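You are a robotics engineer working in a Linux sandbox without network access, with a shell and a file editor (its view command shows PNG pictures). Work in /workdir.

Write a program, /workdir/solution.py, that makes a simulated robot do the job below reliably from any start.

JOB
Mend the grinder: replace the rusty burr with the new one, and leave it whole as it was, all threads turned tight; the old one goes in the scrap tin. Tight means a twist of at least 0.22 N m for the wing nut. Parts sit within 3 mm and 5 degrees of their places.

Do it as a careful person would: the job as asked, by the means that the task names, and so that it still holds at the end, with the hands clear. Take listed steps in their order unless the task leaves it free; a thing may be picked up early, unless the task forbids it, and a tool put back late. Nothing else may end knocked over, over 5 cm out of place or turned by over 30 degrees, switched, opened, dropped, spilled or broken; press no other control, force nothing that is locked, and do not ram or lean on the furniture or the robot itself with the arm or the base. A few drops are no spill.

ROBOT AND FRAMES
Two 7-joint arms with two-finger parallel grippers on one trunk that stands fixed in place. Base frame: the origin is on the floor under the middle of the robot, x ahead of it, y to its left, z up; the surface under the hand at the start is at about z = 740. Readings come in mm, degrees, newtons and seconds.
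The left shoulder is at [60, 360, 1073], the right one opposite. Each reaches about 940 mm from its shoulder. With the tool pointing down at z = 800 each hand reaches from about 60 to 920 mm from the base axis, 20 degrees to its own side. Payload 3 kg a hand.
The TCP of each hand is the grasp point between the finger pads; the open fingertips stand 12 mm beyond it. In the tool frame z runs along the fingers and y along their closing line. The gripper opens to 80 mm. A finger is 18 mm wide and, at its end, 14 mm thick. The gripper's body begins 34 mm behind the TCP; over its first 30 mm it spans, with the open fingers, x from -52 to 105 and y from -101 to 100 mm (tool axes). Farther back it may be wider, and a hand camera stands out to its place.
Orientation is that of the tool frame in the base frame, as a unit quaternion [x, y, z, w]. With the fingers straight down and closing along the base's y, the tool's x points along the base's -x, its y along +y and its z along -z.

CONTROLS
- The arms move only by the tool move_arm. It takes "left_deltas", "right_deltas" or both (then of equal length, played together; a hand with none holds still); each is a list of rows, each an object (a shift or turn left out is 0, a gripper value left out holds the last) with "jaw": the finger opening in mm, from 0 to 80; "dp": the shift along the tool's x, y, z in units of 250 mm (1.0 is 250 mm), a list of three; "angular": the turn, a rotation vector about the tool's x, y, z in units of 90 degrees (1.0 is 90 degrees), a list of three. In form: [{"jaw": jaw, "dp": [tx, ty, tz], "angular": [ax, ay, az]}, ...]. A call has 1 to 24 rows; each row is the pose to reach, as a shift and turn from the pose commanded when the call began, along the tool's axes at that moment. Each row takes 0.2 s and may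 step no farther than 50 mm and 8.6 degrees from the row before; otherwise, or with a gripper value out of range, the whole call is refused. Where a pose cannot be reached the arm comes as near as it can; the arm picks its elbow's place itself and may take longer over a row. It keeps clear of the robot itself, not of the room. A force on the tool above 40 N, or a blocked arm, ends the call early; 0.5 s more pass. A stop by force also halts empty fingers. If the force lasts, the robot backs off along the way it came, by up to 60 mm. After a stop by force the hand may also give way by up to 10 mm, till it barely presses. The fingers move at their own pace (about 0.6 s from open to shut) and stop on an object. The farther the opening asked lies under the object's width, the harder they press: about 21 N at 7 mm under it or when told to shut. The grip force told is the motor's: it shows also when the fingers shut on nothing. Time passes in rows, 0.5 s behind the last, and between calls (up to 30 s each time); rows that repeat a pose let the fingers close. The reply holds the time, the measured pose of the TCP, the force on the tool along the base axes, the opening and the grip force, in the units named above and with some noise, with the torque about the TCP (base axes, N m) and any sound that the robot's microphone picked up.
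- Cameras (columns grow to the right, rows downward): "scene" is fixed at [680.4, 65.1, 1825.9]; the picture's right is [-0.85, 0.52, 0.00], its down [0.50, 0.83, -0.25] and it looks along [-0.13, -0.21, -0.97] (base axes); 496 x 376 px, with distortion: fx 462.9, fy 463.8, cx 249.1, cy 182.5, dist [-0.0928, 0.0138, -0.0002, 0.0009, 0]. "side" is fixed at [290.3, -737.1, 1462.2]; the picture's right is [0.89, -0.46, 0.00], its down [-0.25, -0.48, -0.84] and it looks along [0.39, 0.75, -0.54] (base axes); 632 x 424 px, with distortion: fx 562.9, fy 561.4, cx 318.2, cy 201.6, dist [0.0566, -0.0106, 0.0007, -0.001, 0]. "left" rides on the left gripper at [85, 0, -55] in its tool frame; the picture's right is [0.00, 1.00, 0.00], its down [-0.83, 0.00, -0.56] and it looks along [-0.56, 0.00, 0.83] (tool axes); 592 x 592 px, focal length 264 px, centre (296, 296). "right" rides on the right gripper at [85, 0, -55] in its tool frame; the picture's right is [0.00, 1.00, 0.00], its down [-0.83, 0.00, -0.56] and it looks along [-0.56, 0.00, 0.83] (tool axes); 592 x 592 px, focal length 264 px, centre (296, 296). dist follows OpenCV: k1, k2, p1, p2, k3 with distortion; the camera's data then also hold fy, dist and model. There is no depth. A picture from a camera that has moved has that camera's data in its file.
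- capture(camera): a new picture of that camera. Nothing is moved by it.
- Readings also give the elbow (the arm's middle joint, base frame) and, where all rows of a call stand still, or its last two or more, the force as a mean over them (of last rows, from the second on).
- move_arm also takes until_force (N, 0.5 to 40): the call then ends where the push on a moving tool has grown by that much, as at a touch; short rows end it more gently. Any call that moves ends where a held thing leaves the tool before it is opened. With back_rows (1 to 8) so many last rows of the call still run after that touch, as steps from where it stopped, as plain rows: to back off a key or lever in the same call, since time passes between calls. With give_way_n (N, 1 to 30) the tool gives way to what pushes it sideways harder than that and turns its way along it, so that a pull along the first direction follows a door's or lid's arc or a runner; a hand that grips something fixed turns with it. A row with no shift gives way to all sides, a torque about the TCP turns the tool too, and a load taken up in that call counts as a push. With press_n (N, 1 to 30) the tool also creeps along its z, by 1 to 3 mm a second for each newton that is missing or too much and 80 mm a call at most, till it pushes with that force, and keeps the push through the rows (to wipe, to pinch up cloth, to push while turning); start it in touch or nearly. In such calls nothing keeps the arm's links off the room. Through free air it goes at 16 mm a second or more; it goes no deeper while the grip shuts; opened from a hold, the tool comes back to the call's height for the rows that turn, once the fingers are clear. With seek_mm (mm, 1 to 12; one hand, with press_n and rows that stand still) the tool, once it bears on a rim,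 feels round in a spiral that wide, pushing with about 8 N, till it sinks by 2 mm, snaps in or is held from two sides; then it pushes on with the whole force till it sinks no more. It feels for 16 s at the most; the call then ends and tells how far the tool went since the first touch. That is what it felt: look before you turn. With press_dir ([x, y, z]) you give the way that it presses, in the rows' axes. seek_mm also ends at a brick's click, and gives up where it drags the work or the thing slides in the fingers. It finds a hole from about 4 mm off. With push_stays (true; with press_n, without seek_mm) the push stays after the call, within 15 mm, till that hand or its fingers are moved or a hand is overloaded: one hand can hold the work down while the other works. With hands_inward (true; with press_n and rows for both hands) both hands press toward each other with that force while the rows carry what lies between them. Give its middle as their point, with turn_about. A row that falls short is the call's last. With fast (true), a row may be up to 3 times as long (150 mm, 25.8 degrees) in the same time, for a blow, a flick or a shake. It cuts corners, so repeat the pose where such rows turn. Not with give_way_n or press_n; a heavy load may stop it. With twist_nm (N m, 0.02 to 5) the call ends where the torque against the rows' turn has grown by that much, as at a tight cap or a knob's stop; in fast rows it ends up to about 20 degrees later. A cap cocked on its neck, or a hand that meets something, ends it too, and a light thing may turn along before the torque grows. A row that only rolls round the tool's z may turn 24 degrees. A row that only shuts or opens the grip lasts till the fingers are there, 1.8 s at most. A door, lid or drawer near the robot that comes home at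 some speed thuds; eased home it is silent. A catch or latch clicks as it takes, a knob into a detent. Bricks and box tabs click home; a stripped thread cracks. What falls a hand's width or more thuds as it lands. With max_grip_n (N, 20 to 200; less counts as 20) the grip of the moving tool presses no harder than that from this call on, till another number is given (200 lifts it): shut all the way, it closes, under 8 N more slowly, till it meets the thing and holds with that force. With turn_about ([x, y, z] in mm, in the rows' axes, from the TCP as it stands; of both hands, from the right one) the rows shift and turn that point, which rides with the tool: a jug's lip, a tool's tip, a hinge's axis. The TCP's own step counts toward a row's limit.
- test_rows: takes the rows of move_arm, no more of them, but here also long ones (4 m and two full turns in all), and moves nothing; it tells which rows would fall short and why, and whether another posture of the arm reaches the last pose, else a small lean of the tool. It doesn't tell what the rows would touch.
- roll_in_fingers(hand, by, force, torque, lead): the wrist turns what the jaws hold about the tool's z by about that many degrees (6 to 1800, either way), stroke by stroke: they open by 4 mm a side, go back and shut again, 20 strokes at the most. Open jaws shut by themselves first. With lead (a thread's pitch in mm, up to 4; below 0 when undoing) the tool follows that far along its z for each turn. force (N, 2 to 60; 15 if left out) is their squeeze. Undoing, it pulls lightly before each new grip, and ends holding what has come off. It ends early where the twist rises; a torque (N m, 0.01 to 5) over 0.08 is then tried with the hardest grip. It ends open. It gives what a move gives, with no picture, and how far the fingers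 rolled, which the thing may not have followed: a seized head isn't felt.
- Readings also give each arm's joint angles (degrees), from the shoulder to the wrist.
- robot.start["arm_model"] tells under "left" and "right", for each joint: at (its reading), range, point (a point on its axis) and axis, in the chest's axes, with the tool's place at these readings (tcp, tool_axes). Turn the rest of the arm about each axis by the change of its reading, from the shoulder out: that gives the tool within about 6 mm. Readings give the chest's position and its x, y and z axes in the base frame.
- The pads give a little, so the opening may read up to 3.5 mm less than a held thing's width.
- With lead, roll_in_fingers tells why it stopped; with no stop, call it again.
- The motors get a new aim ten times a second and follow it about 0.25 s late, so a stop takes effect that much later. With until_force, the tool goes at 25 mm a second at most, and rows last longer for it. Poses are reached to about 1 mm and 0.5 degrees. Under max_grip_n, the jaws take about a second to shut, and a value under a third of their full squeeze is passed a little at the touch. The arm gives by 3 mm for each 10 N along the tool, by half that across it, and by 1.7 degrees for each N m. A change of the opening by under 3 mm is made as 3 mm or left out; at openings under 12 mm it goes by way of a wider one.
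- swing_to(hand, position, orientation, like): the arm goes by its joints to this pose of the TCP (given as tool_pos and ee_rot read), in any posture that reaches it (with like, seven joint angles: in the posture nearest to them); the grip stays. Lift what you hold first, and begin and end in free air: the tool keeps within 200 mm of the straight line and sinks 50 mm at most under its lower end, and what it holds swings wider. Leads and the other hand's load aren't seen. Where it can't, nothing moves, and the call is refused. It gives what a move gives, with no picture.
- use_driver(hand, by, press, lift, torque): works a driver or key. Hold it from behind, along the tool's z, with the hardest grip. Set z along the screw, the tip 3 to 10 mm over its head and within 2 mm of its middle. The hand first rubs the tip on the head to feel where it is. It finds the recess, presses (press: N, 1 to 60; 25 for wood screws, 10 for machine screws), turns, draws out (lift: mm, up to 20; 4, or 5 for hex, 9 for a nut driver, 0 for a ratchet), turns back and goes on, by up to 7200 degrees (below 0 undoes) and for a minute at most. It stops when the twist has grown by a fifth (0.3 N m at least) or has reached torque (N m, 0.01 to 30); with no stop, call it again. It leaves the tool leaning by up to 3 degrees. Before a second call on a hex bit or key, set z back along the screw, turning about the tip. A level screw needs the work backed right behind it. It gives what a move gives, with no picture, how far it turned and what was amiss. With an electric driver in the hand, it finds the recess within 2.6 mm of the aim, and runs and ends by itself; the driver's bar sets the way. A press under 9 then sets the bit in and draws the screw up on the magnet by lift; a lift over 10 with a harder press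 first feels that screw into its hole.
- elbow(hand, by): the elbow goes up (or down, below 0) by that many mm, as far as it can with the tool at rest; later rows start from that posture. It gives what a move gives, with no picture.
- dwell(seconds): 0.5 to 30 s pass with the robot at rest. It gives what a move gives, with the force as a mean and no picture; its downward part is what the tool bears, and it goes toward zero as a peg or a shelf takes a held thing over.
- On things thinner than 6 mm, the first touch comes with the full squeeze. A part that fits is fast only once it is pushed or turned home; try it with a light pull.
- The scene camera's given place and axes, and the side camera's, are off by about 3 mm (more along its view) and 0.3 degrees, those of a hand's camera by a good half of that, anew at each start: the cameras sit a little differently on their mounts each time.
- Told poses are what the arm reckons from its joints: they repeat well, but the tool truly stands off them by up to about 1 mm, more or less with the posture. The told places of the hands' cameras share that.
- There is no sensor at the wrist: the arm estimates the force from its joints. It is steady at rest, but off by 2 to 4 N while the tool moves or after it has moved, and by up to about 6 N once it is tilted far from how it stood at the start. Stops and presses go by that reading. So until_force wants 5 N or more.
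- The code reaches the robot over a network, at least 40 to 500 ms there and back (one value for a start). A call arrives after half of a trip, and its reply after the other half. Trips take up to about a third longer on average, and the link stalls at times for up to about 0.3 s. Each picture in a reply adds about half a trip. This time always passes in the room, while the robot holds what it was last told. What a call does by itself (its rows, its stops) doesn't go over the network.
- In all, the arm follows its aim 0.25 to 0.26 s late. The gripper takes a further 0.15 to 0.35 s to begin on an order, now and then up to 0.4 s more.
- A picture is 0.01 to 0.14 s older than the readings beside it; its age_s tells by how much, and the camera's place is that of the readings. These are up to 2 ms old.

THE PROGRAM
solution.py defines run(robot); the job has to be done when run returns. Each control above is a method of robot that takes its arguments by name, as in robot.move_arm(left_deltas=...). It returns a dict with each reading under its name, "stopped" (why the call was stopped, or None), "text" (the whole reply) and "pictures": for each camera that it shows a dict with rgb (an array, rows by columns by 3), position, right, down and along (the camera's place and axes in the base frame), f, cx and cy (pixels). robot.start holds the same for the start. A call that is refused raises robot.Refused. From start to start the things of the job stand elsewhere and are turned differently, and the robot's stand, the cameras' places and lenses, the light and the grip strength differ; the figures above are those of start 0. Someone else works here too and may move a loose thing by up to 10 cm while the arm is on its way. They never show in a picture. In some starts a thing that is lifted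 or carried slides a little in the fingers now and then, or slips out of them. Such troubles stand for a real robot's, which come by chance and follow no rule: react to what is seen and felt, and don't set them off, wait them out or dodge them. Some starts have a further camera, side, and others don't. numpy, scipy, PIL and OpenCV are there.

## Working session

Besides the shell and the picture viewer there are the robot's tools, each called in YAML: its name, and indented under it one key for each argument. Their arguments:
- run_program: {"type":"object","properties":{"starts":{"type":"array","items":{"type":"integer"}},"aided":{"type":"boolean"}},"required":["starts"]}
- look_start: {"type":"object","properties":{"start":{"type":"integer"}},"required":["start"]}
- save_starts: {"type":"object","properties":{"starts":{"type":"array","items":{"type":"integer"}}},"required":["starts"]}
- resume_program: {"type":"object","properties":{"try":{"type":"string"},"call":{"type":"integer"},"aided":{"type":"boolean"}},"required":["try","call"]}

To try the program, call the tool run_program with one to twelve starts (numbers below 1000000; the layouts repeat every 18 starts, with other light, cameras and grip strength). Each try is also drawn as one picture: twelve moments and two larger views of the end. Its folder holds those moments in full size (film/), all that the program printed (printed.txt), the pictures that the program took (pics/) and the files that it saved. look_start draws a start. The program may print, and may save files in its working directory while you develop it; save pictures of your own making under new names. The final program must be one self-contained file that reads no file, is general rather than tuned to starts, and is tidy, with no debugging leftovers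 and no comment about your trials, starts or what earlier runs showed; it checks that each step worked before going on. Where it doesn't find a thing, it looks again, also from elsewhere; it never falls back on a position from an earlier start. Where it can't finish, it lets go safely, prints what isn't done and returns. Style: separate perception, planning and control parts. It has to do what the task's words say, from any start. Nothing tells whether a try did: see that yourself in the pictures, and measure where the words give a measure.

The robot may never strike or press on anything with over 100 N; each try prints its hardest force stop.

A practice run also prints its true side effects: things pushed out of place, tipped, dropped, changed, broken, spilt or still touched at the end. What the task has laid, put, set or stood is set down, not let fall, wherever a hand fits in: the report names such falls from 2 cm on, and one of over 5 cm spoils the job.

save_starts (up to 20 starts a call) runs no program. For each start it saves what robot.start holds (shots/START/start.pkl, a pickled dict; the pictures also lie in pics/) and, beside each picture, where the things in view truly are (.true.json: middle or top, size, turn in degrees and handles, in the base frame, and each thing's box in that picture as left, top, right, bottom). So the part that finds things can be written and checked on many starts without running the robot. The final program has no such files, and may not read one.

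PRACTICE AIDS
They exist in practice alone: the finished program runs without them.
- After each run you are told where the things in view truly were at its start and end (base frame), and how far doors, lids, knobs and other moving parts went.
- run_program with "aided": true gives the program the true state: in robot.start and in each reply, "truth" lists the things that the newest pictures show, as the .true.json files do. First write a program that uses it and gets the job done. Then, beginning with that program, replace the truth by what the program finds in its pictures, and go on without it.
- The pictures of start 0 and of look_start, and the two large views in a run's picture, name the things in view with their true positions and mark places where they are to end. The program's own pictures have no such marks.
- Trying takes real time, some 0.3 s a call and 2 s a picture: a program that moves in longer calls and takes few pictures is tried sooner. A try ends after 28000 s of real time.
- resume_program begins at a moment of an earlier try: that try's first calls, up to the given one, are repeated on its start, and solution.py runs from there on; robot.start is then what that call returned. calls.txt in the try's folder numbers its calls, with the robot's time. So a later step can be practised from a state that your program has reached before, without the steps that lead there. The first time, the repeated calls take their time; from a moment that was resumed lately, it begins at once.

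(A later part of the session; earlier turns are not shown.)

```bash
cd /workdir && cat src/f_*.py
```

```text
# ======================================================================================
# Planning: what the arms reach, how to grip the parts, where to put them and how to get there
# ======================================================================================

def pointing(position, yaw=0.0, lean=0.0):
    """The tool pointing down but for a lean toward the yaw's direction, with its camera behind."""
    return shift(*position) @ turn(z=yaw) @ turn(y=180 - lean)


class Arm:
    """The kinematics of one arm."""

    ELBOW = (36.0, 152.0)               # the elbow is neither stretched nor folded up
    OUTWARD = 32.0                      # leaning the tool away from the shoulder by more would straighten the wrist
    LINK = 52.0                         # the radius of the forearm and the wrist

    def __init__(self, start, side):
        model = start['arm_model'][side]
        chest = placed(np.eye(4), start['chest position'])
        chest[:3, :3] = np.transpose(start['chest axes'])
        self.rest, self.ranges = np.array(model['at']), np.array(model['range']) + [2.0, -2.0]
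        self.ranges[3] = self.ELBOW
        self.points, self.axes = carry(chest, model['point']), unit(model['axis'] @ chest[:3, :3].T)
        self.tool = placed(np.eye(4), carry(chest, model['tcp']))
        self.tool[:3, :3] = chest[:3, :3] @ np.transpose(model['tool_axes'])
        self.shoulder = self.points[0]
        tool, points, _ = self.forward(np.array([0, 0, 0, self.ELBOW[0] - 5, 0, 90, 0]))
        self.reach = np.linalg.norm(points[4] - self.shoulder)
        self.wrist = carry(inverse(tool), points[4])

    def forward(self, joints):
        """The tool's pose, and a point and a direction for each joint's axis."""
        pose, points, axes = np.eye(4), [], []
        turns = Rotation.from_rotvec(self.axes * (joints - self.rest)[:, None], degrees=True).as_matrix()
        for point, axis, rotation in zip(self.points, self.axes, turns):
            points.append(carry(pose, point))
            axes.append(pose[:3, :3] @ axis)
            pose[:3, :3] = pose[:3, :3] @ rotation
            pose[:3, 3] = points[-1] - pose[:3, :3] @ point
        return pose @ self.tool, np.array(points), np.array(axes)

    def bearing(self, tool):
        x, y = tool[:2, 3] - self.shoulder[:2]
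        return np.degrees(np.arctan2(y, x))

    def yaws(self, tool):
        """The least and the greatest yaw to which the last joint can roll the upright tool at this place."""
        return np.sort(self.bearing(tool) + self.ranges[6] * np.sign(self.axes[6, 2]))

    def yaw(self, tool):
        """The tool's yaw, counted on through the last joint's whole range."""
        middle = self.yaws(tool).mean()
        return middle + wrap(np.degrees(np.arctan2(-tool[0, 1], tool[1, 1])) - middle)

    def wrist_bent(self, tool):
        return tool[:2, 2] @ unit(tool[:2, 3] - self.shoulder[:2]) < np.sin(np.radians(self.OUTWARD))

    def within_reach(self, tool):
        """The tool's pose, drawn in toward the shoulder as far as is needed to keep the elbow bent."""
        for _ in range(4):
            x, y, z = carry(inverse(tool), self.shoulder)
            excess = np.hypot(np.hypot(x, y) - np.hypot(*self.wrist[:2]), z - self.wrist[2]) - self.reach
            tool = shift(*unit(self.shoulder[:2] - tool[:2, 3]) * max(0.0, excess)) @ tool
        return tool

    def solve(self, tool):
        """Joint angles for the tool's pose, with the elbow up and the wrist bent; None if it is out of reach."""
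        if not self.wrist_bent(tool):
            return None
        joints = np.array([0.0, 25.0, 0.0, 80.0, 0.0, 80.0, 0.0])
        joints[0] = self.bearing(tool) * np.sign(self.axes[0, 2])
        joints[6] = (self.yaw(tool) - self.bearing(tool)) * np.sign(self.axes[6, 2])
        free = np.ones(7)
        for _ in range(40):
            pose, points, axes = self.forward(joints)
            error = np.r_[(tool - pose)[:3, 3] / 300, np.radians(rotation_vector(tool @ inverse(pose)))]
            if np.linalg.norm(error) < 3e-3:
                return joints
            jacobian = np.vstack([np.cross(axes, pose[:3, 3] - points).T / 300, axes.T]) * free
            step = np.degrees(jacobian.T @ np.linalg.solve(jacobian @ jacobian.T + 1e-3 * np.eye(6), error))
            joints = np.clip(joints + step * min(1, 15 / (np.abs(step).max() + 1e-9)), *self.ranges.T)
            free = np.where((joints[:, None] == self.ranges).any(1), 0.1, 1.0)
        return None

    def strain(self, joints):
        """How awkward a posture is: small with all joints in the middle of their ranges."""
        share = (joints - self.ranges.mean(1)) / np.ptp(self.ranges, axis=1) * 2
        return (0.2 * share ** 2 + share ** 6).sum()

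    def links(self, joints):
        """Points along the middle of the forearm and the wrist."""
        _, points, axes = self.forward(joints)
        elbow, wrist, flange = points[3], points[4], points[6]
        corner = flange + axes[6] * ((wrist - flange) @ axes[6])
        bulge = wrist + 78 * axes[5] * np.sign(self.axes[0, 2])
        return np.vstack([along_line(*ends, 20) for ends in ((elbow, bulge), (bulge, wrist), (wrist, corner))])

    def between(self, start, goal, length, angle):
        """Poses from start to goal, no farther apart than length and angle, rolling the way that the wrist can."""
        swing = self.yaw(goal) - self.yaw(start)
        rest = rotation_vector(inverse(start) @ turn(z=-swing) @ goal)
        way = (goal - start)[:3, 3]
        count = int(np.ceil(max(np.linalg.norm(way) / length, (abs(swing) + np.linalg.norm(rest)) / angle, 1)))
        return [placed(turn(z=swing * t) @ start @ turn(*rest * t), start[:3, 3] + way * t)
                for t in np.arange(1, count + 1) / count]


class Grip(NamedTuple):
    """A way to hold a part."""
    tool: np.ndarray                    # the tool's pose in the part's frame
    width: float
    opening: float


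def grips(width, opening, *stances):
    """Grips of one width, each stance being the TCP's place ahead of the part's axis, its height and the lean."""
    return [Grip(pointing((ahead, 0, height), 0, lean), width, opening) for ahead, height, lean in stances]


GRIPS = {
    NUT: [Grip(pointing((0, 0, 22), 90), 45.6, 58)],
    BUSH: grips(28, 45, (0, 13.3, 0), (-2, 14.5, 20)),
    CRANK: grips(29, 45, (0, 13, 0), (0, 13.5, 15)),
    BELL: grips(54, 75, (0, 73, 45), (0, 73, 56)),
    RUNNER: grips(17, 35, (0, 90, 0), (-1, 90.5, 15), (-2, 91, 30)),
    BURR: grips(54, 70, (0, 13, 0), (-1, 14.5, 15), (-2, 16, 28), (-4, 15, 56), (1, 14.5, -12), (2, 16, -24), (0, 16.5, 0)),
}


# Where else a part can be pinched when it has fallen: a frame whose y is the closing line, the turns of that frame
# about the part's z that do as well, and the part's width there.
ANY_TURN = range(0, 180, 15)
PINCHES = {
    NUT: [(shift(z=16) @ turn(z=90), [0], 45.6), (shift(z=7), [0], 21)],
    BUSH: [(shift(z=4), ANY_TURN, 28)],
    CRANK: [(shift(z=6.5), [0], 29), (shift(68, 0, 34), ANY_TURN, 24), (shift(40, 0, 3.5), [0], 15.2)],
    BELL: [(shift(z=55), ANY_TURN, 54), (shift(z=70), ANY_TURN, 54), (shift(0, 36.6, 6), range(0, 360, 15), 5)],
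    RUNNER: [(shift(z=40), ANY_TURN, 24.6), (shift(z=64), ANY_TURN, 24.6)],
    BURR: [(shift(z=6.5), ANY_TURN, 54)],
}


def fallback_grips(shape, pose):
    """Grips from above with a level closing line, at all leans, on a part that lies in any way; each with a cost."""
    level = np.degrees(np.arctan2(pose[2, 1], pose[2, 0])) if tilt_of(pose) % 180 > 1 else 0.0
    for frame, turns, width in PINCHES[shape]:
        for angle, side in itertools.product(turns, (1, -1)):
            pinch = pose @ shift(frame[0, 3]) @ turn(z=angle + level * (len(turns) > 1)) @ shift(-frame[0, 3]) @ frame
            x, y, slope = side * pinch[:3, 1]
            if abs(slope) < (0.45 if len(turns) == 1 or tilt_of(pose) % 180 < 30 else 0.2):
                opening = min(width + 18, 78)
                for lean, depth in itertools.product(range(-60, 61, 5), (0, 8)):
                    tool = pointing(pinch[:3, 3], np.degrees(np.arctan2(-x, y)), lean) @ shift(z=-depth)
                    rise = max(0, shape.lowest(pose) + 2.2 - FINGER.lowest(hand_pieces(tool, opening)[0][1]))
                    if rise + depth < 13:
                        cost = 0.2 * abs(lean) + 1.5 * depth + rise + 30 * abs(slope)
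                        yield Grip(inverse(pose) @ shift(z=rise) @ tool, width, opening), cost


# Ways to hold the hand for a push: its lean and its roll, the opening, and the finger or fingers that push.
POKES = [(lean, roll, gap, finger) for lean in (0, -15, 15, -30, -45, -60)
         for roll, gap, finger in ((0, 0, [0, 1]), (0, 78, 0), (0, 78, 1), (-20, 78, 0), (20, 78, 1))]

TILTS = np.array([(lean, roll) for lean in np.arange(-62, 63, 1.0) for roll in range(-24, 25, 6)])
TILTED_TOOLS = np.array([turn(x=roll) @ pointing((0, 0, 0), 0, lean) for lean, roll in TILTS])


def way_down(shape, held, gap):
    """The tilt of the hand in which to let go of a held part on the table so that it ends most nearly upright.

    Returns a cost, and the part's orientation at that tilt.
    """
    ups = TILTED_TOOLS[:, 2, :3]
    *fingers, palm, wrist, part = ((carry(pose, piece.corners) @ ups.T).min(0)
                                   for piece, pose in [*hand_pieces(np.eye(4), gap), (shape, held)])
    downs = -ups @ held[:3, :3]
    rests = shape.topple(downs)
    costs = angle_between(rests, DOWN) + 0.6 * angle_between(downs, rests)
    costs += np.abs(TILTS) @ [0.2, 0.4] + 6 * np.maximum(0, part - np.min(fingers, axis=0))
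    costs[np.minimum(palm, wrist) < part + 6] = np.inf
    return costs.min(), placed(TILTED_TOOLS[costs.argmin()] @ held, 0)


def alike(shape, pose):
    """The poses in which a shape fills the same room. The bush is held square to the crank's hub, on which it lies."""
    return [pose @ turn(z=yaw) for yaw in range(0, 360, 90 if shape is BUSH else shape.period or 15)]


class Planner:
    """Chooses poses and ways that an arm reaches without touching anything."""

    TRAVEL = 105.0                      # the least height over the table at which the hand and its load travel
    MARGIN = 10.0                       # kept from all things but those being worked on

    def __init__(self, world):
        self.world = world

    def clear(self, tool, gap, load=(), near=(), margin=MARGIN, links=None, without=None):
        """Whether the hand and its load, a list of (shape, pose in the tool), keep off the table and the things.

        The fingers and the load may come close to the things in near.
        """
        hand = hand_pieces(tool, gap)
        working, body = hand[:2] + [(shape, tool @ held) for shape, held in load], hand[2:]
        if min(shape.lowest(pose) for shape, pose in body) < self.world.table + 4:
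            return False
        if min(shape.lowest(pose) for shape, pose in working) < self.world.table - 4:
            return False
        for thing in self.world.obstacles(without):
            points = carry(thing.pose, thing.shape.skin)
            if thing in near:
                checks = [(piece, 1.0) for piece in body] + [(piece, -1.0) for piece in working[:2]]
            else:
                checks = [(piece, margin) for piece in working + body]
            if any(shape.touches(carry(inverse(pose), points), room) for (shape, pose), room in checks):
                return False
            if links is not None and cdist(links, points[::5]).min() < Arm.LINK + margin:
                return False
        return True

    def stance(self, arm, tools, gap, near, rise, margin=MARGIN):
        """The least awkward of the tool poses that is clear and within reach, as is the way up from it; or None."""
        options = []
        for tool in tools:
            heights = [shift(z=height) @ tool for height in np.linspace(0, rise, 4)]
            if all(self.clear(pose, gap, near=near, margin=margin) for pose in heights):
                low = arm.solve(tool)
                high = None if low is None else arm.solve(heights[-1])
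                if high is not None and self.clear(tool, gap, near=near, margin=margin, links=arm.links(low)):
                    options.append((arm.strain(low) + arm.strain(high), tool))
        return min(options, key=lambda option: option[0], default=(None, None))[1]

    def route(self, arm, start, goal, gap, load, pace):
        """Poses that lead up from start, and poses that lead across and down to goal, no higher than is needed.

        Where a leaning tool would straighten the wrist on its way round, it is stood upright for the turn.
        """
        def least_height(tool):
            pieces = hand_pieces(tool, gap) + [(shape, tool @ held) for shape, held in load]
            return tool[2, 3] + self.world.table + self.TRAVEL - min(shape.lowest(pose) for shape, pose in pieces)

        def way(stations):
            return stations[:1] + [pose for a, b in zip(stations, stations[1:]) for pose in arm.between(a, b, *pace)]

        stations = [start, goal]
        if not all(map(arm.wrist_bent, way(stations))):
            stations[1:1] = [pointing(pose[:3, 3], arm.yaw(pose)) for pose in stations]
        floor = max(map(least_height, way(stations)))
        for margin, extra in itertools.product((15, 8, 3), range(0, 260, 20)):
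            raised = [shift(z=max(0, floor + extra - pose[2, 3])) @ pose for pose in stations]
            across = [arm.within_reach(pose) for pose in way(raised)]
            if all(self.clear(pose, gap, load, margin=min(margin, 3) if index == 0 else margin)
                   for index, pose in enumerate(across[:-1])):
                up, down = ([arm.within_reach(pose) for pose in way(ends)] for ends in ([start, raised[0]], [raised[-1], goal]))
                return up[1:], across + down[:-1] + [goal]
        raise Retry('there is no clear way')

    def righting(self, part, hands):
        """A hand, a grip and a tool pose to take a part that lies awkwardly, so as to set it down better; or None."""
        options, known = [], {}
        for grip, cost in fallback_grips(part.shape, part.pose):
            tool = part.pose @ grip.tool
            heights = [shape.lowest(pose) - self.world.table for shape, pose in hand_pieces(tool, grip.opening)]
            if min(heights[:2]) > 0.5 and min(heights[2:]) > 5:
                held = inverse(grip.tool)
                key = tuple(held[:3, 2:].round(2).flat) + (part.shape.period and held[0, 0].round(2),)
                if key not in known:
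                    known[key] = way_down(part.shape, held, grip.width)[0]
                options.append((cost + known[key], grip, tool))
        trials = [(cost + penalty + 5 * index, margin, hand, grip, tool) for cost, grip, tool in options
                  for margin, penalty in ((10, 0), (5, 10), (2, 25)) for index, hand in enumerate(hands)]
        for _, margin, hand, grip, tool in sorted(trials, key=lambda trial: trial[0]):
            if self.stance(hand.arm, [tool], grip.opening, self.world.beside(part.pose), 70, margin) is not None:
                return hand, grip, tool
        return None

    def ways_out(self, part):
        """The shifts along the table that take a part farther from the other things, low ones counting less; the best first."""
        others = np.vstack([carry(pose, shape.skin) for shape, pose in self.world.pieces(part)])
        lowness = np.maximum(0, self.world.table + 60 - others[:, 2])

        def room(way):
            return (np.linalg.norm((others - part.middle - way)[:, :2], axis=1) + lowness).min()

        def free(way):
            return not any(part.shape.touches(carry(inverse(shift(*way * share - DOWN) @ part.pose), others), -1.0)
                           for share in (0.25, 0.5, 0.75, 1.0))

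        ways = [length * turn(z=angle)[:3, 0] for angle in range(0, 360, 15) for length in (30, 70)]
        return sorted((way for way in ways if room(way) > room(0) + 3 and free(way)), key=room, reverse=True)

    def pushing(self, part, hands):
        """A hand, an opening and the tool's first and last pose to push a cornered part out with a fingertip; or None."""
        points = carry(part.pose, part.shape.skin)
        low = points[points[:, 2] < points[:, 2].min() + 14]
        for margin, way in itertools.product((6, 2.5), self.ways_out(part)):
            ahead = unit(way)
            lane = low[np.abs(np.cross(low - low.mean(0), ahead)[:, 2]) < 16]
            back = low.mean(0) - ahead * (((low.mean(0) - lane) @ ahead).max(initial=0) + 4)
            for (lean, roll, gap, finger), yaw in itertools.product(POKES, range(0, 360, 15)):
                tool = turn(z=yaw) @ turn(x=roll) @ pointing((0, 0, 0), 0, lean)
                corners = np.array([carry(pose, FINGER.corners) for _, pose in hand_pieces(tool, gap)[:2]])[finger].reshape(-1, 3)
                tip = corners[corners[:, 2] < corners[:, 2].min() + 20]
                front = tip.mean(0) + ahead * ((tip - tip.mean(0)) @ ahead).max()
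                first = placed(tool, [*(back - front)[:2], low[:, 2].min() + 3 - corners[:, 2].min()])
                sweep = [shift(*(way + 4 * ahead) * share) @ first for share in (0, 1, 0.5, 0.25, 0.75)]
                if all(self.clear(pose, gap, margin=margin, without=part) for pose in [*sweep, shift(z=50) @ sweep[1]]):
                    for hand in hands:
                        if hand.arm.solve(sweep[1]) is not None and self.stance(hand.arm, [first], gap, [part], 70, margin) is not None:
                            return hand, gap, first, sweep[1]
        return None

    def lookouts(self, arm, place, height, yaws):
        """Tool poses, at the height over a place or as little above it as can be, from which the camera sees the place."""
        for yaw in arm.bearing(shift(*place)) + np.array(yaws):
            for rise, back in itertools.product(range(height, height + 160, 50), (0.3, 0.0, 0.6, 1.0)):
                tool = pointing((*place[:2], self.world.table + rise), yaw) @ shift(x=back * rise)
                sight = along_line(place, (tool @ CAMERA_MOUNT)[:3, 3], 4)[8:]
                hidden = any(shape.holds(carry(inverse(pose), sight)).any() for shape, pose in self.world.pieces())
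                if not hidden and self.stance(arm, [tool], 80, (), 20, 20) is not None:
                    yield tool
                    break

    def parking(self, part, arms):
        """Free places well within the table, away from the other things and handy for all the arms; the best first."""
        world = self.world
        room = cv2.distanceTransform(world.bare.astype(np.uint8), cv2.DIST_L2, 5)[::4, ::4] * world.CELL
        places, room = world.grid()[::4, ::4][room > part.shape.radius + 35], room[room > part.shape.radius + 35]
        cost = 0.1 * np.linalg.norm(places - world.base.pose[:3, 3], axis=1) + np.maximum(0, 150 - room)
        for arm in arms:
            reach = np.linalg.norm((places - arm.shoulder)[:, :2], axis=1)
            cost += np.maximum(0, 500 - reach) + 2 * np.maximum(0, reach - 700)
        for thing in world.obstacles():
            apart = cdist(places[:, :2], carry(thing.pose, thing.shape.skin[::7])[:, :2]).min(1)
            wanted = 150 if max(thing.shape.height, part.shape.height) > 45 else 80
            cost += np.maximum(0, wanted - apart) + 1000 * (apart < part.shape.radius + 20)
        return places[np.argsort(cost)]
```

```bash
cd /workdir && cat src/g_*.py; sed -n 1,260p src/h_*.py
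```

```text
# ======================================================================================
# Control: moving one hand, feeling with it and looking through its camera
# ======================================================================================

class Hand:
    """One arm with its gripper and its camera."""

    def __init__(self, robot, side):
        self.robot, self.side, self.arm = robot, side, Arm(robot.start, side)
        self.home = pointing(self.arm.shoulder * [1, 1.65, 1] + [560, 0, 10])
        self.mounts = []                # measurements of the camera's pose on the tool
        self.part = self.held = self.grip = None    # what it holds, that part's pose in the tool, and how
        self.read(robot.start)
        self.aim = self.tool            # the pose last commanded

    @property
    def load(self):
        return [(self.part.shape, self.held)] if self.part else []

    @property
    def contorted(self):
        """Whether the wrist has folded over or, with nothing held, the upper arm is twisted; either cramps the arm."""
        return self.joints[5] < 0 or abs(self.joints[4]) > 140 or abs(self.joints[2]) > 80 and not self.part

    def read(self, reply):
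        self.tool = shift(*reply[f'{self.side}_tool_pos'])
        self.tool[:3, :3] = Rotation.from_quat(reply[f'{self.side}_ee_rot']).as_matrix()
        self.gap = reply[f'{self.side}_finger_gap']
        self.twist = reply[f'{self.side}_wrist_torque'][2]
        self.joints = np.array(reply[f'{self.side}_joint angles'])

    def call(self, control, **arguments):
        """Use one of the robot's controls; returns why it stopped, if it did."""
        try:
            reply = getattr(self.robot, control)(**arguments)
        except self.robot.Refused as refusal:
            raise Retry(f'the robot refused a move ({refusal})') from refusal
        self.read(reply)
        return reply['stopped']

    def play(self, poses, jaw=None, **limits):
        """Go through the poses and come to rest; returns whether nothing stopped the hand."""
        poses = [*poses, poses[-1], poses[-1]]
        while poses:
            batch, poses = poses[:24], poses[24:]
            rows, turned = [], np.zeros(3)
            for step in inverse(self.aim) @ batch:
                rotation = rotation_vector(step)
                turned = rotation - 360 * unit(rotation) if rotation @ turned < -90 ** 2 else rotation
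                rows.append({'dp': (step[:3, 3] / 250).tolist(), 'angular': (turned / 90).tolist()})
            if jaw is not None:
                rows[0]['jaw'] = float(jaw)
            stopped = self.call('move_arm', **{f'{self.side}_deltas': rows}, **limits)
            if not stopped and np.linalg.norm((self.tool - batch[-1])[:3, 3]) > 4:
                self.call('dwell', seconds=1.0)
                stopped = np.linalg.norm((self.tool - batch[-1])[:3, 3]) > 6
            self.aim = self.tool if stopped else batch[-1]
            if self.part and self.gap < max(self.grip.width - 5, 1.5):
                self.note_slip()
            if stopped:
                return False
        return True

    def note_slip(self):
        """The fingers have closed on: find out whether they still hold the part."""
        part = self.part
        self.call('dwell', seconds=1.0)
        if self.gap > 1.5:
            self.grip = self.grip._replace(width=self.gap + 1)
            raise Retry(f'the {part.name} has shifted in the fingers')
        self.part = None
        part.lose(self.tool @ self.held)
        raise Retry(f'the {part.name} slipped out of the fingers')

    def move(self, *goals, jaw=None):
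        """Go through free air, in straight lines."""
        pace, poses = (25, 5) if self.part else (40, 7), [self.aim]
        for goal in goals:
            if not np.allclose(goal, poses[-1], atol=1e-3):
                poses += self.arm.between(poses[-1], goal, *pace)
        if (poses[1:] or jaw is not None) and not self.play(poses[1:] or poses, jaw):
            raise Retry('the hand was held up on its way')

    def settle(self, goal, within=0.25):
        """Go to a pose and work off the arm's small errors."""
        self.move(goal)
        for _ in range(3):
            error = (goal - self.tool)[:3, 3]
            if np.linalg.norm(error[:2]) < within:
                break
            self.play([shift(*error) @ self.aim])

    def feel(self, distance, force=6.0):
        """Go up or down by the distance, but no farther than a touch; returns how much of the way is left."""
        goal = shift(z=distance) @ self.aim
        height = self.tool[2, 3] + distance
        self.play(self.arm.between(self.aim, goal, 1 if abs(distance) < 17 else 1.5 if abs(distance) < 25 else 5, 5), until_force=force)
        return abs(self.tool[2, 3] - height)

    def roll(self, angle, rise=0.0, step=22.5, jaw=None, **limits):
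        """Turn the upright tool anticlockwise about its own axis, once the fingers are at the given opening."""
        count = int(np.ceil(abs(angle) / step)) or 1
        shares = np.arange(1, count + 1) / count
        opening = [] if jaw is None else [self.aim]
        return self.play(opening + [self.aim @ shift(z=-rise * t) @ turn(z=-angle * t) for t in shares], jaw, **limits)

    def turn_held(self, angle, rise=0.0):
        """Turn the held part anticlockwise about the vertical through its foot."""
        foot = shift(*(self.aim @ self.held)[:3, 3])
        count = int(np.ceil(abs(angle) / 7.5)) or 1
        shares = np.arange(1, count + 1) / count
        return self.play([foot @ shift(z=rise * t) @ turn(z=angle * t) @ inverse(foot) @ self.aim for t in shares])

    def rock(self, force):
        """Press the held part down while turning it to and fro and stirring it a little."""
        foot = shift(*(self.aim @ self.held)[:3, 3])
        phases = np.linspace(0, 4 * np.pi, 17)[1:]
        poses = [foot @ shift(0.8 * np.sin(phase), 0.8 * np.sin(1.5 * phase)) @ turn(z=3 * np.sin(phase / 2)) @ inverse(foot) @ self.aim
                 for phase in phases]
        self.play(poses, press_n=force, press_dir=(DOWN @ self.aim[:3, :3]).tolist())
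        self.aim = self.tool

    def unfold(self):
        """Swing the arm, high over the table, into its ordinary posture."""
        self.play(self.arm.between(self.aim, shift(z=max(0, self.home[2, 3] - self.aim[2, 3])) @ self.aim, 25, 5))
        self.call('swing_to', hand=self.side, position=self.home[:3, 3].tolist(), like=self.arm.solve(self.home).tolist(),
                  orientation=Rotation.from_matrix(self.home[:3, :3]).as_quat().tolist())
        self.aim = self.tool

    def set_jaw(self, jaw):
        self.play([self.aim], jaw)

    def look(self):
        picture = self.robot.capture(camera=self.side)['pictures'][self.side]
        if len(self.mounts) < 5 and self.gap > 78:
            self.mounts += [mount for mount in [calibrate(picture, self.gap)] if mount is not None]
        mount = placed(self.mounts[0], np.median(self.mounts, axis=0)[:3, 3]) if self.mounts else CAMERA_MOUNT
        screens = hand_pieces(self.tool, self.gap)[:3] + [(shape, self.tool @ held) for shape, held in self.load]
        return View(picture, mount, self.tool, screens)


# ======================================================================================
# The job
# ======================================================================================

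class Job:
    """The steps of the job. Each step starts from what is known of the world, so it can be tried again."""

    ATTEMPTS = 10
    SURVEY = [(520, -330, 1120), (520, -80, 1120), (500, 120, 1120), (620, -200, 1100), (600, 40, 1100), (480, -520, 1120)]
    AROUND = [(0, 0), (1.2, 0), (-1.2, 0), (0, 1.2), (0, -1.2), (2, 1.2), (-2, -1.2), (2, -1.2), (-2, 1.2)]
    PITCH = 1.5                         # of the spindle's thread
    TIGHT = 0.55                        # N m: the 0.22 asked for, and room for the error of the reading

    def __init__(self, robot):
        self.world = World()
        self.plan = Planner(self.world)
        self.hands = self.right, self.left = Hand(robot, 'right'), Hand(robot, 'left')
        self.hand = self.right          # the one at work
        self.threaded = False           # whether the nut has been started on its thread again

    def steps(self):
        world = self.world
        stack = [world.bush, world.crank, world.bell, world.runner]
        return [('find the things', self.survey), ('measure the grinder', self.measure),
                *[(f'take off the {part.name}', partial(self.park, part)) for part in [world.nut, *stack]],
                ('put the rusty burr in the tin', self.scrap),
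                *[(f'fit the {part.name}', partial(self.fit, part)) for part in [world.new_burr, *stack[::-1]]],
                ('screw the wing nut tight', self.screw_on), ('check the work', self.check)]

    def run(self):
        steps = self.steps()
        try:
            while steps:
                self.persist(*steps[0])
                del steps[0]
            print('Done: the new burr is fitted, the nut is tight and the rusty burr is in the tin.')
        except Exception as trouble:
            print(f'Stopped: {trouble}. Not done: {"; ".join(name for name, _ in steps)}.')
        for name, step in (('set down what is held', self.empty_hand), ('let go', self.let_go), ('withdraw', self.rest)):
            try:
                self.persist(name, step)
            except Failed as trouble:
                print(f'Stopped: {trouble}.')

    def persist(self, name, step):
        for _ in range(self.ATTEMPTS):
            try:
                return step()
            except Retry as trouble:
                print(f'{name}: {trouble}')
        raise Failed(f'could not {name}')

    # ---- getting about

    def travel(self, goal, jaw=None):
        """Take the hand to a pose, over the things. The opening of the fingers changes only if they are empty."""
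        hand = self.hand
        jaw = None if hand.part else jaw
        if hand.contorted:
            hand.unfold()
        up, across = self.plan.route(hand.arm, hand.aim, goal, max(hand.gap, jaw or 0), hand.load, (20, 4) if hand.part else (30, 6))
        hand.move(*up)
        hand.move(*across, jaw=jaw)

    def look_from(self, tool, jaw=80):
        self.travel(tool, jaw)
        return self.hand.look()

    def rest(self):
        """Take the hand at work out of the way."""
        self.travel(self.hand.home, jaw=80)

    def use(self, hand):
        if hand is not self.hand:
            self.rest()
            self.hand = hand
        if not hand.mounts:
            self.look_from(hand.home)

    # ---- finding things

    def survey(self):
        self.hand = self.left
        self.rest()
        self.hand, views = self.right, []
        for place in self.SURVEY:
            views.append(self.look_from(pointing(place), jaw=20 if len(views) == 1 else 80))
            if len(views) >= 3 and not self.world.survey(views):
                return
        missing = [thing.name for thing in self.world.survey(views) if thing is not self.world.leaflet]
        if missing:
            raise Retry(f'the {missing[0]} is not to be seen')

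    def grinder_views(self, height=50):
        """Views from three sides, with the tool at the height above the nut's seat."""
        top = carry(self.world.axis, [0, 0, self.world.nut.seat + height])
        return [self.look_from(self.hand.arm.within_reach(pointing(top, yaw))) for yaw in (-60, 30, 120)]

    def measure(self):
        views = self.grinder_views()
        self.world.measure_grinder(views)
        if not self.world.follow(self.world.nut, views):
            raise Retry('the wing nut is not to be seen')

    def search_views(self, thing):
        """Views round where a thing was lost, then all over the table, then round the grinder."""
        arm, last = self.hand.arm, carry(thing.lost_at, thing.shape.middle)
        yield from map(self.look_from, self.plan.lookouts(arm, last, 240, (0, 70, -70)))
        yield from (self.look_from(tool) for tool in map(pointing, self.SURVEY) if arm.solve(tool) is not None)
        yield from map(self.look_from, self.plan.lookouts(arm, self.world.axis[:3, 3], 300, (100, -100, 150, -150)))

    def find(self, thing):
        """Make sure that a thing's pose is known. A clear sighting ends the search; else the best one counts."""
        if thing.pose is not None:
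            return
        if not self.hand.part:
            self.use(self.right)
        inspected, best = [], (None, thing.seen)
        if thing.seat and np.linalg.norm((thing.lost_at - self.world.axis)[:2, 3]) < 45:
            if self.world.on_spindle(thing, self.grinder_views(95)):
                return
        for view in self.search_views(thing):
            leads = (place for place in self.world.leads(thing, view)
                     if all(np.linalg.norm(place - other) > 25 for other in inspected))
            for place in itertools.islice(leads, 2):
                inspected.append(place)
                lookouts = self.plan.lookouts(self.hand.arm, place, 130, (0, 60, -60, 120, -120, 180))
                views = [self.look_from(tool) for tool in itertools.islice(lookouts, 2)]
                best = max(best, self.world.locate(thing, views or [view], place), key=lambda fit: fit[1])
                if best[1] > thing.seen + 0.15:
                    thing.pose = best[0]
                    return
        thing.pose = best[0]
        if thing.pose is None:
            raise Retry(f'the {thing.name} is not to be found')

    def confirm(self, thing, views):
        """Bring a thing's pose up to date, or else note that it is lost."""
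        if not self.world.follow(thing, views):
            thing.lose(thing.pose)
            raise Retry(f'the {thing.name} is not where it was')

    def approach(self, thing, tool, gap):
        """Bring the tool over its place at a thing, and make sure that the thing is still there.

        Returns the tool's pose at the thing as it lies now.
        """
        views, planned = [], thing.pose
        for height in (30,) if self.world.on_grinder(planned) else (70, 30):
            before = thing.pose
            goal = shift(z=height) @ before @ inverse(planned) @ tool
            if views:
                self.hand.move(goal)
            views.append(self.hand.look() if views else self.look_from(goal, gap))
            self.confirm(thing, views)
            if np.abs(carry(thing.pose - before, thing.shape.skin)).max() > (12 if len(views) == 1 else 4):
                raise Retry(f'the {thing.name} had shifted')
        return thing.pose @ inverse(planned) @ tool

    # ---- choosing how to hold a part

    def rise(self, pose):
        """How far something at this pose must be lifted to be free."""
        top = self.world.axis[2, 3] + SPINDLE.height
        return top + 12 - pose[2, 3] if self.world.on_grinder(pose) else 70

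    def stance(self, hand, shape, pose, tool, gap, margin):
        """The best tool pose for having a shape at a pose, with the tool as given in the shape's frame; or None."""
        if hand is not self.right and self.world.on_grinder(pose):
            return None
        tools = [turned @ tool for turned in alike(shape, pose)]
        return self.plan.stance(hand.arm, tools, gap, self.world.beside(pose), self.rise(pose), margin)

    def choose(self, shape, pose, goal=None):
        """A hand, a grip and a tool pose to take a standing part so that it can be put at the goal; or None."""
        if tilt_of(pose) > (25 if self.world.on_grinder(pose) else 10):
            return None
        for margin, grip, hand in itertools.product((10, 5, 2), GRIPS[shape], self.hands):
            if goal is None or self.stance(hand, shape, goal, grip.tool, grip.width + 6, margin) is not None:
                tool = self.stance(hand, shape, pose, grip.tool, grip.opening, margin)
                if tool is not None:
                    return hand, grip, tool
        return None

    def placing(self, pose):
        """The tool pose that has the held part at the pose, or None."""
        hand = self.hand
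        tools = (self.stance(hand, hand.part.shape, pose, inverse(hand.held), hand.gap + 6, margin) for margin in (10, 5, 2))
        return next((tool for tool in tools if tool is not None), None)

    def stand(self, goal):
        """The place on top of the bell where a burr changes grips on its way to the goal; None if that won't do."""
        bell = self.world.bell
        self.find(bell)
        pose = bell.pose @ shift(z=BELL.height)
        return pose if tilt_of(pose) < 3 and self.choose(BURR, pose, goal) else None

    # ---- handling parts

    def fetch(self, part, goal):
        """Get the part into a hand that can put it at the goal; returns the tool's pose for that."""
        world = self.world
        for _ in range(self.ATTEMPTS):
            hand = self.hand
            if hand.part is part:
                if (tool := self.placing(goal)) is not None:
                    return tool
                stand = self.stand(goal) if part.shape is BURR else None
                if stand is not None and (tool := self.placing(stand)) is not None:
                    self.lay(tool, world.bell)
            self.empty_hand()
            self.find(part)
            choice = self.choose(part.shape, part.pose, goal)
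            if choice is None and part.shape is BURR:
                if self.stand(goal) is None and world.bell not in world.beside(part.pose):
                    self.park(world.bell)
                if (stand := self.stand(goal)) is not None:
                    choice = self.choose(BURR, part.pose, stand)
            self.take(part, choice)
        raise Failed(f'the {part.name} cannot be brought to its place')

    def park(self, part):
        """Stand a part on a free place on the table."""
        for _ in range(self.ATTEMPTS):
            if self.hand.part is not part:
                self.empty_hand()
                self.find(part)
                self.take(part)
            self.empty_hand()
            if part.stands:
                return
        raise Failed(f'the {part.name} cannot be stood up')

    def take(self, part, choice=None):
        """Pick up a part, as chosen or else in the way that is best for standing it on the table."""
        choice = choice or self.choose(part.shape, part.pose) or self.plan.righting(part, self.hands)
        if choice is None:
            self.push_out(part)
            raise Retry(f'the {part.name} had to be pushed into the open')
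        hand, grip, tool = choice
        self.use(hand)
        tool = self.approach(part, tool, grip.opening)
        hand.settle(shift(z=16) @ tool, 0.5)
        if hand.feel(tool[2, 3] - hand.tool[2, 3], 8) > 3:
            hand.feel(25, 15)
            raise Retry(f'the fingers met something on their way to the {part.name}')
        hand.settle(tool, 0.5)
        off = inverse(hand.tool) @ tool
        hand.held = placed(off, off[:3, 3] * [1, 0, 1]) @ inverse(grip.tool)
        self.shut(grip)
        on_grinder = self.world.on_grinder(part.pose)
        hand.part, hand.grip, part.pose = part, grip, None
        if on_grinder and part is self.world.nut:
            self.unscrew()
        elif on_grinder:
            hand.move(upright(hand.tool @ hand.held) @ inverse(hand.held))
        if hand.feel(self.rise(hand.tool @ hand.held), 14) > 5:
            self.release()
```

```bash
cd /workdir && sed -n 260,530p src/h_*.py; cat mk.py
```

```text
            self.release()
            raise Retry(f'the {part.name} stuck')

    def push_out(self, part):
        """Push a part that the fingers cannot get round toward the open table."""
        push = None if self.world.on_grinder(part.pose) else self.plan.pushing(part, self.hands)
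        if push is None:
            raise Failed(f'no hand can get at the {part.name}')
        hand, gap, first, last = push
        self.use(hand)
        self.travel(shift(z=40) @ first, gap)
        if hand.feel(-40, 8) < 3:
            hand.play(hand.arm.between(hand.aim, last, 4, 5), until_force=10)
        part.lose(shift(*(hand.tool - first)[:2, 3]) @ part.pose)
        hand.feel(50, 15)

    def shut(self, grip):
        self.hand.set_jaw(0)
        if abs(self.hand.gap - grip.width + 1) > 3:
            self.hand.set_jaw(grip.opening)
            self.hand.feel(30, 15)
            raise Retry('the fingers did not get a proper hold')

    def release(self, opening=None, surface=None):
        """Let go, lift the hand and look whether the part stays as it was left, or as it must settle on a surface."""
        hand = self.hand
        part, hand.part = hand.part, None
        part.pose = hand.tool @ hand.held
        if surface is not None:
            part.pose = part.shape.toppled(part.pose, surface)
        hand.set_jaw(opening or hand.grip.opening)
        hand.feel(35, 15)
        self.confirm(part, [hand.look()])

    def check_hold(self, views):
        """Measure how the part sits in the fingers; returns whether it is seen there."""
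        hand = self.hand
        held, support = in_fingers(hand.part.shape, hand.held, views)
        if support > 0.33:
            hand.held = held
        return support > 0.33

    def check_room(self, pose):
        """Make sure that the hand can still bring the part to a pose, with the part as it now sits in the fingers."""
        hand = self.hand
        for height in (0, 15, 30):
            if not self.plan.clear(shift(z=height) @ pose @ inverse(hand.held), hand.gap + 6, near=self.world.beside(pose), margin=0):
                raise Retry(f'the {hand.part.name} has shifted in the fingers')

    def lay(self, tool, support=None):
        """Set the held part down with the tool at this pose, on the table or on a support that may have been moved."""
        hand = self.hand
        pose = tool @ hand.held
        view = self.look_from(shift(z=30) @ tool)
        seen = self.check_hold([view])
        if support:
            pose = inverse(support.pose) @ pose
            self.confirm(support, [view])
            pose = support.pose @ pose
        tool = pose @ inverse(hand.held)
        self.check_room(pose)
        hand.settle(shift(z=10 if seen else 30) @ tool, 0.5)
        if hand.feel(-16 if seen else -60) > 11 and seen:
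            hand.feel(25, 15)
            raise Retry(f'the {hand.part.name} met something on its way down')
        self.release(hand.gap + 7 if support is self.world.tin else None, hand.part.shape.lowest(pose))

    def empty_hand(self):
        """Set down what the hand holds on a free place, as nearly upright as the grip allows."""
        hand = self.hand
        if hand.part:
            shape = hand.part.shape
            tilted = way_down(shape, hand.held, hand.gap)[1]
            tilted = shape.grounded(shift(*-carry(tilted, shape.middle)) @ tilted, 0.0)
            hands = self.hands if hand is self.left or shape in (BELL, BURR) else [hand]
            for place in self.plan.parking(hand.part, [each.arm for each in hands])[:120:3]:
                tools = [shift(*place) @ turn(z=yaw) @ tilted @ inverse(hand.held) for yaw in range(0, 360, 15)]
                tool = self.plan.stance(hand.arm, tools, hand.grip.opening, (), 70, 20)
                if tool is not None:
                    return self.lay(tool)
            raise Failed(f'there is no room for the {hand.part.name}')

    def let_go(self):
        """The last resort for a part that could not be set down properly: lower it until it touches, and open."""
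        hand = self.hand
        if hand.part:
            hand.feel(self.world.table - hand.tool[2, 3])
            hand.part = None
            hand.set_jaw(hand.grip.opening)

    # ---- the work on the grinder

    def scrap(self):
        tin, burr = self.world.tin, self.world.old_burr
        self.find(tin)
        self.lay(self.fetch(burr, tin.pose @ shift(z=4)), tin)
        if (np.abs(carry(inverse(tin.pose), burr.middle)) > [34, 24, 18]).any():
            raise Retry('the rusty burr does not lie in the tin')

    def line_up(self, part, tool):
        """Hold the part over the spindle, with the tool turned as given, and measure both from two sides."""
        hand = self.hand
        over = shift(z=self.rise(tool @ hand.held)) @ tool
        sides = [over @ shift(y=side) for side in (-25, 25)]
        inward = shift(*sum((hand.arm.within_reach(side) - side)[:3, 3] for side in sides))
        views = [self.look_from(inward @ sides[0])]
        hand.move(inward @ sides[1])
        views.append(hand.look())
        self.world.sight_spindle(views)
        if part is self.world.crank:
            self.world.follow(self.world.runner, views)
        if not self.check_hold(views):
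            self.empty_hand()
            raise Retry(f'the {part.name} did not sit well in the fingers')

    def aims(self, pose):
        """Tool poses that have the held part at the pose, and then at places ever farther round it."""
        hand = self.hand
        for x, y in self.AROUND:
            self.check_hold([hand.look()])
            tool = pose @ inverse(hand.held)
            yield shift(*carry(turn(z=hand.arm.yaw(tool)), [x, y, 0])) @ tool

    def lower_to(self, height):
        """Lower the tool until the part is on its seat, at about this height; where the part binds, rock it."""
        hand = self.hand
        for force in (8, 14, 20):
            if hand.tool[2, 3] > height + 12:
                hand.feel(height + 8 - hand.tool[2, 3], force + 2)
            hand.feel(height - 5 - hand.tool[2, 3], force)
            if hand.tool[2, 3] < height + 3:
                break
            hand.rock(force)

    def fit(self, part):
        world = self.world
        if self.hand.part is not part:
            self.find(part)
            if world.seated(part):
                return
        seat = world.seat_of(part)
        tool = self.fetch(part, seat)
        hand = self.hand
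        turned = inverse(seat) @ tool @ hand.held
        self.line_up(part, tool)
        seat = world.seat_of(part) @ turned
        self.check_room(seat)
        entry = {world.bell: 4, world.crank: 13}.get(part, SPINDLE.height - part.seat)
        hand.move(shift(z=self.rise(seat) - 4) @ seat @ inverse(hand.held))
        if self.rise(seat) - entry > 20:
            hand.feel(entry + 12 - self.rise(seat), 8)
        for tool in self.aims(seat):
            hand.settle(shift(z=entry + 3) @ tool)
            hand.feel(-10)
            if hand.tool[2, 3] < tool[2, 3] + entry - 2.5:
                break
            hand.feel(7, 15)
        else:
            raise Retry(f'the {part.name} would not go on')
        self.lower_to(tool[2, 3])
        if part is world.crank:
            hand.turn_held(wrap(yaw_of(world.axis) - yaw_of(hand.tool @ hand.held)), 0.5)
        self.release()
        if not world.seated(part):
            raise Retry(f'the {part.name} is not down on its seat')

    def nut_is_free(self):
        """Pull lightly on the held nut."""
        free = self.hand.feel(3, 20) < 1.4
        if not free:
            self.hand.move(shift(z=-3) @ self.hand.aim)
        return free

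    def unscrew(self):
        """Undo the nut, which the hand has gripped, by half turns until it comes off."""
        hand, nut = self.hand, self.world.nut
        end = hand.arm.yaws(hand.tool)[1] - 6
        for _ in range(20):
            angle = end - hand.arm.yaw(hand.aim)
            hand.roll(angle, angle * self.PITCH / 360)
            if (hand.tool @ hand.held)[2, 3] > self.world.axis[2, 3] + SPINDLE.height - 3.5 and self.nut_is_free():
                return
            hand.part, nut.pose = None, hand.tool @ hand.held
            hand.roll(-180, jaw=hand.grip.opening)
            self.shut(hand.grip)
            hand.part, nut.pose = nut, None
        self.release()
        raise Failed('the wing nut does not come off')

    def start_nut(self):
        """Set the nut on the spindle and turn it as far as the wrist goes; the thread has to hold it against a pull."""
        world, nut = self.world, self.world.nut
        self.fetch(nut, world.seat_of(nut))
        hand = self.hand
        low, high = hand.arm.yaws(world.axis) + [12, -12]
        turned = turn(z=high - 90 - yaw_of(world.axis)) @ shift(z=SPINDLE.height)
        self.line_up(nut, world.spindle.pose @ turned @ inverse(hand.held))
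        top = world.spindle.pose @ turned
        hand.move(shift(z=8) @ top @ inverse(hand.held))
        for tool in self.aims(top):
            hand.settle(shift(z=3) @ tool)
            hand.feel(-8, 5)
            hand.turn_held(low - high, (low - high) * self.PITCH / 360)
            if not self.nut_is_free():
                return self.release()
            hand.feel(7, 15)
            hand.move(shift(z=8) @ tool)
        raise Retry('the thread did not take')

    def tighten_nut(self):
        """Drive the nut down with the half open fingers behind its wings; returns whether it came tight."""
        world, hand = self.world, self.hand
        low, high = hand.arm.yaws(world.axis) + [8, -8]
        over = pointing(carry(world.spindle.pose, [0, 0, world.nut.seat + 54]), high - (high - yaw_of(world.nut.pose)) % 180)
        self.travel(over, jaw=32)
        hand.settle(over, 0.5)
        if hand.feel(-30, 8) > 3:
            hand.feel(30, 15)
            return False
        slack, twists = [hand.twist], [0.0, 0.0]        # readings with the fingers off the wings, and the twists above them
        short_steps = 0                                 # left to go, once the nut has been felt to bear
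        for _ in range(120):
            room = hand.arm.yaw(hand.aim) - low
            if min(twists[-2:]) > self.TIGHT:
                break
            if room < 12:
                hand.roll(25)
                hand.roll(180, jaw=58)
                hand.roll(-21, jaw=32, step=4)
                slack.append(hand.twist)
                continue
            if short_steps or twists[-1] > self.TIGHT / 2:
                hand.roll(-3)
                short_steps = max(0, short_steps - 1)
            elif not hand.roll(-min(room, 84), step=4, twist_nm=0.4):
                short_steps = 8
            twists.append(hand.twist - np.median(slack))
        hand.roll(20)
        hand.feel(35, 15)
        return min(twists[-2:]) > self.TIGHT

    def screw_on(self):
        world, nut = self.world, self.world.nut
        if not self.threaded:
            self.start_nut()
            self.threaded = True
        tight = self.tighten_nut()
        nut.lose(world.seat_of(nut))
        self.threaded = world.on_spindle(nut, self.grinder_views())
        if not (tight and world.seated(nut)):
            raise Retry('the wing nut is not down tight')

    def check(self):
        """Look once more at the whole grinder."""
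        world = self.world
        self.use(self.right)
        views = self.grinder_views()
        for part in (world.bell, world.crank, world.bush, world.nut):
            if not (world.follow(part, views) and world.seated(part)):
                raise Retry(f'the {part.name} is not seen in its place')


def run(robot):
    Job(robot).run()
# mk.py final | [from=RUN:CALL] [steps=N]
import sys,glob,base64,zlib,subprocess
s=''.join(open(f).read() for f in sorted(glob.glob('/workdir/src/[a-h]_*.py')))
if sys.argv[1:]!=['final']:
    cfg={}
    for a in sys.argv[1:]:
        k,v=a.split('=')
        if k=='from':
            r,c=v.split(':'); cfg['state']=base64.b64encode(zlib.compress(open(sorted(glob.glob(f'/workdir/runs/*{r}'))[-1]+f'/s{int(c):04d}.pkl','rb').read())).decode()
        else: cfg[k]=eval(v)
    s+=open('/workdir/dev/trace.py').read().replace('__CFG__',repr(cfg))
open('/workdir/solution.py','w').write(s)
subprocess.run(['python3','-c','import solution'],cwd='/workdir')
```

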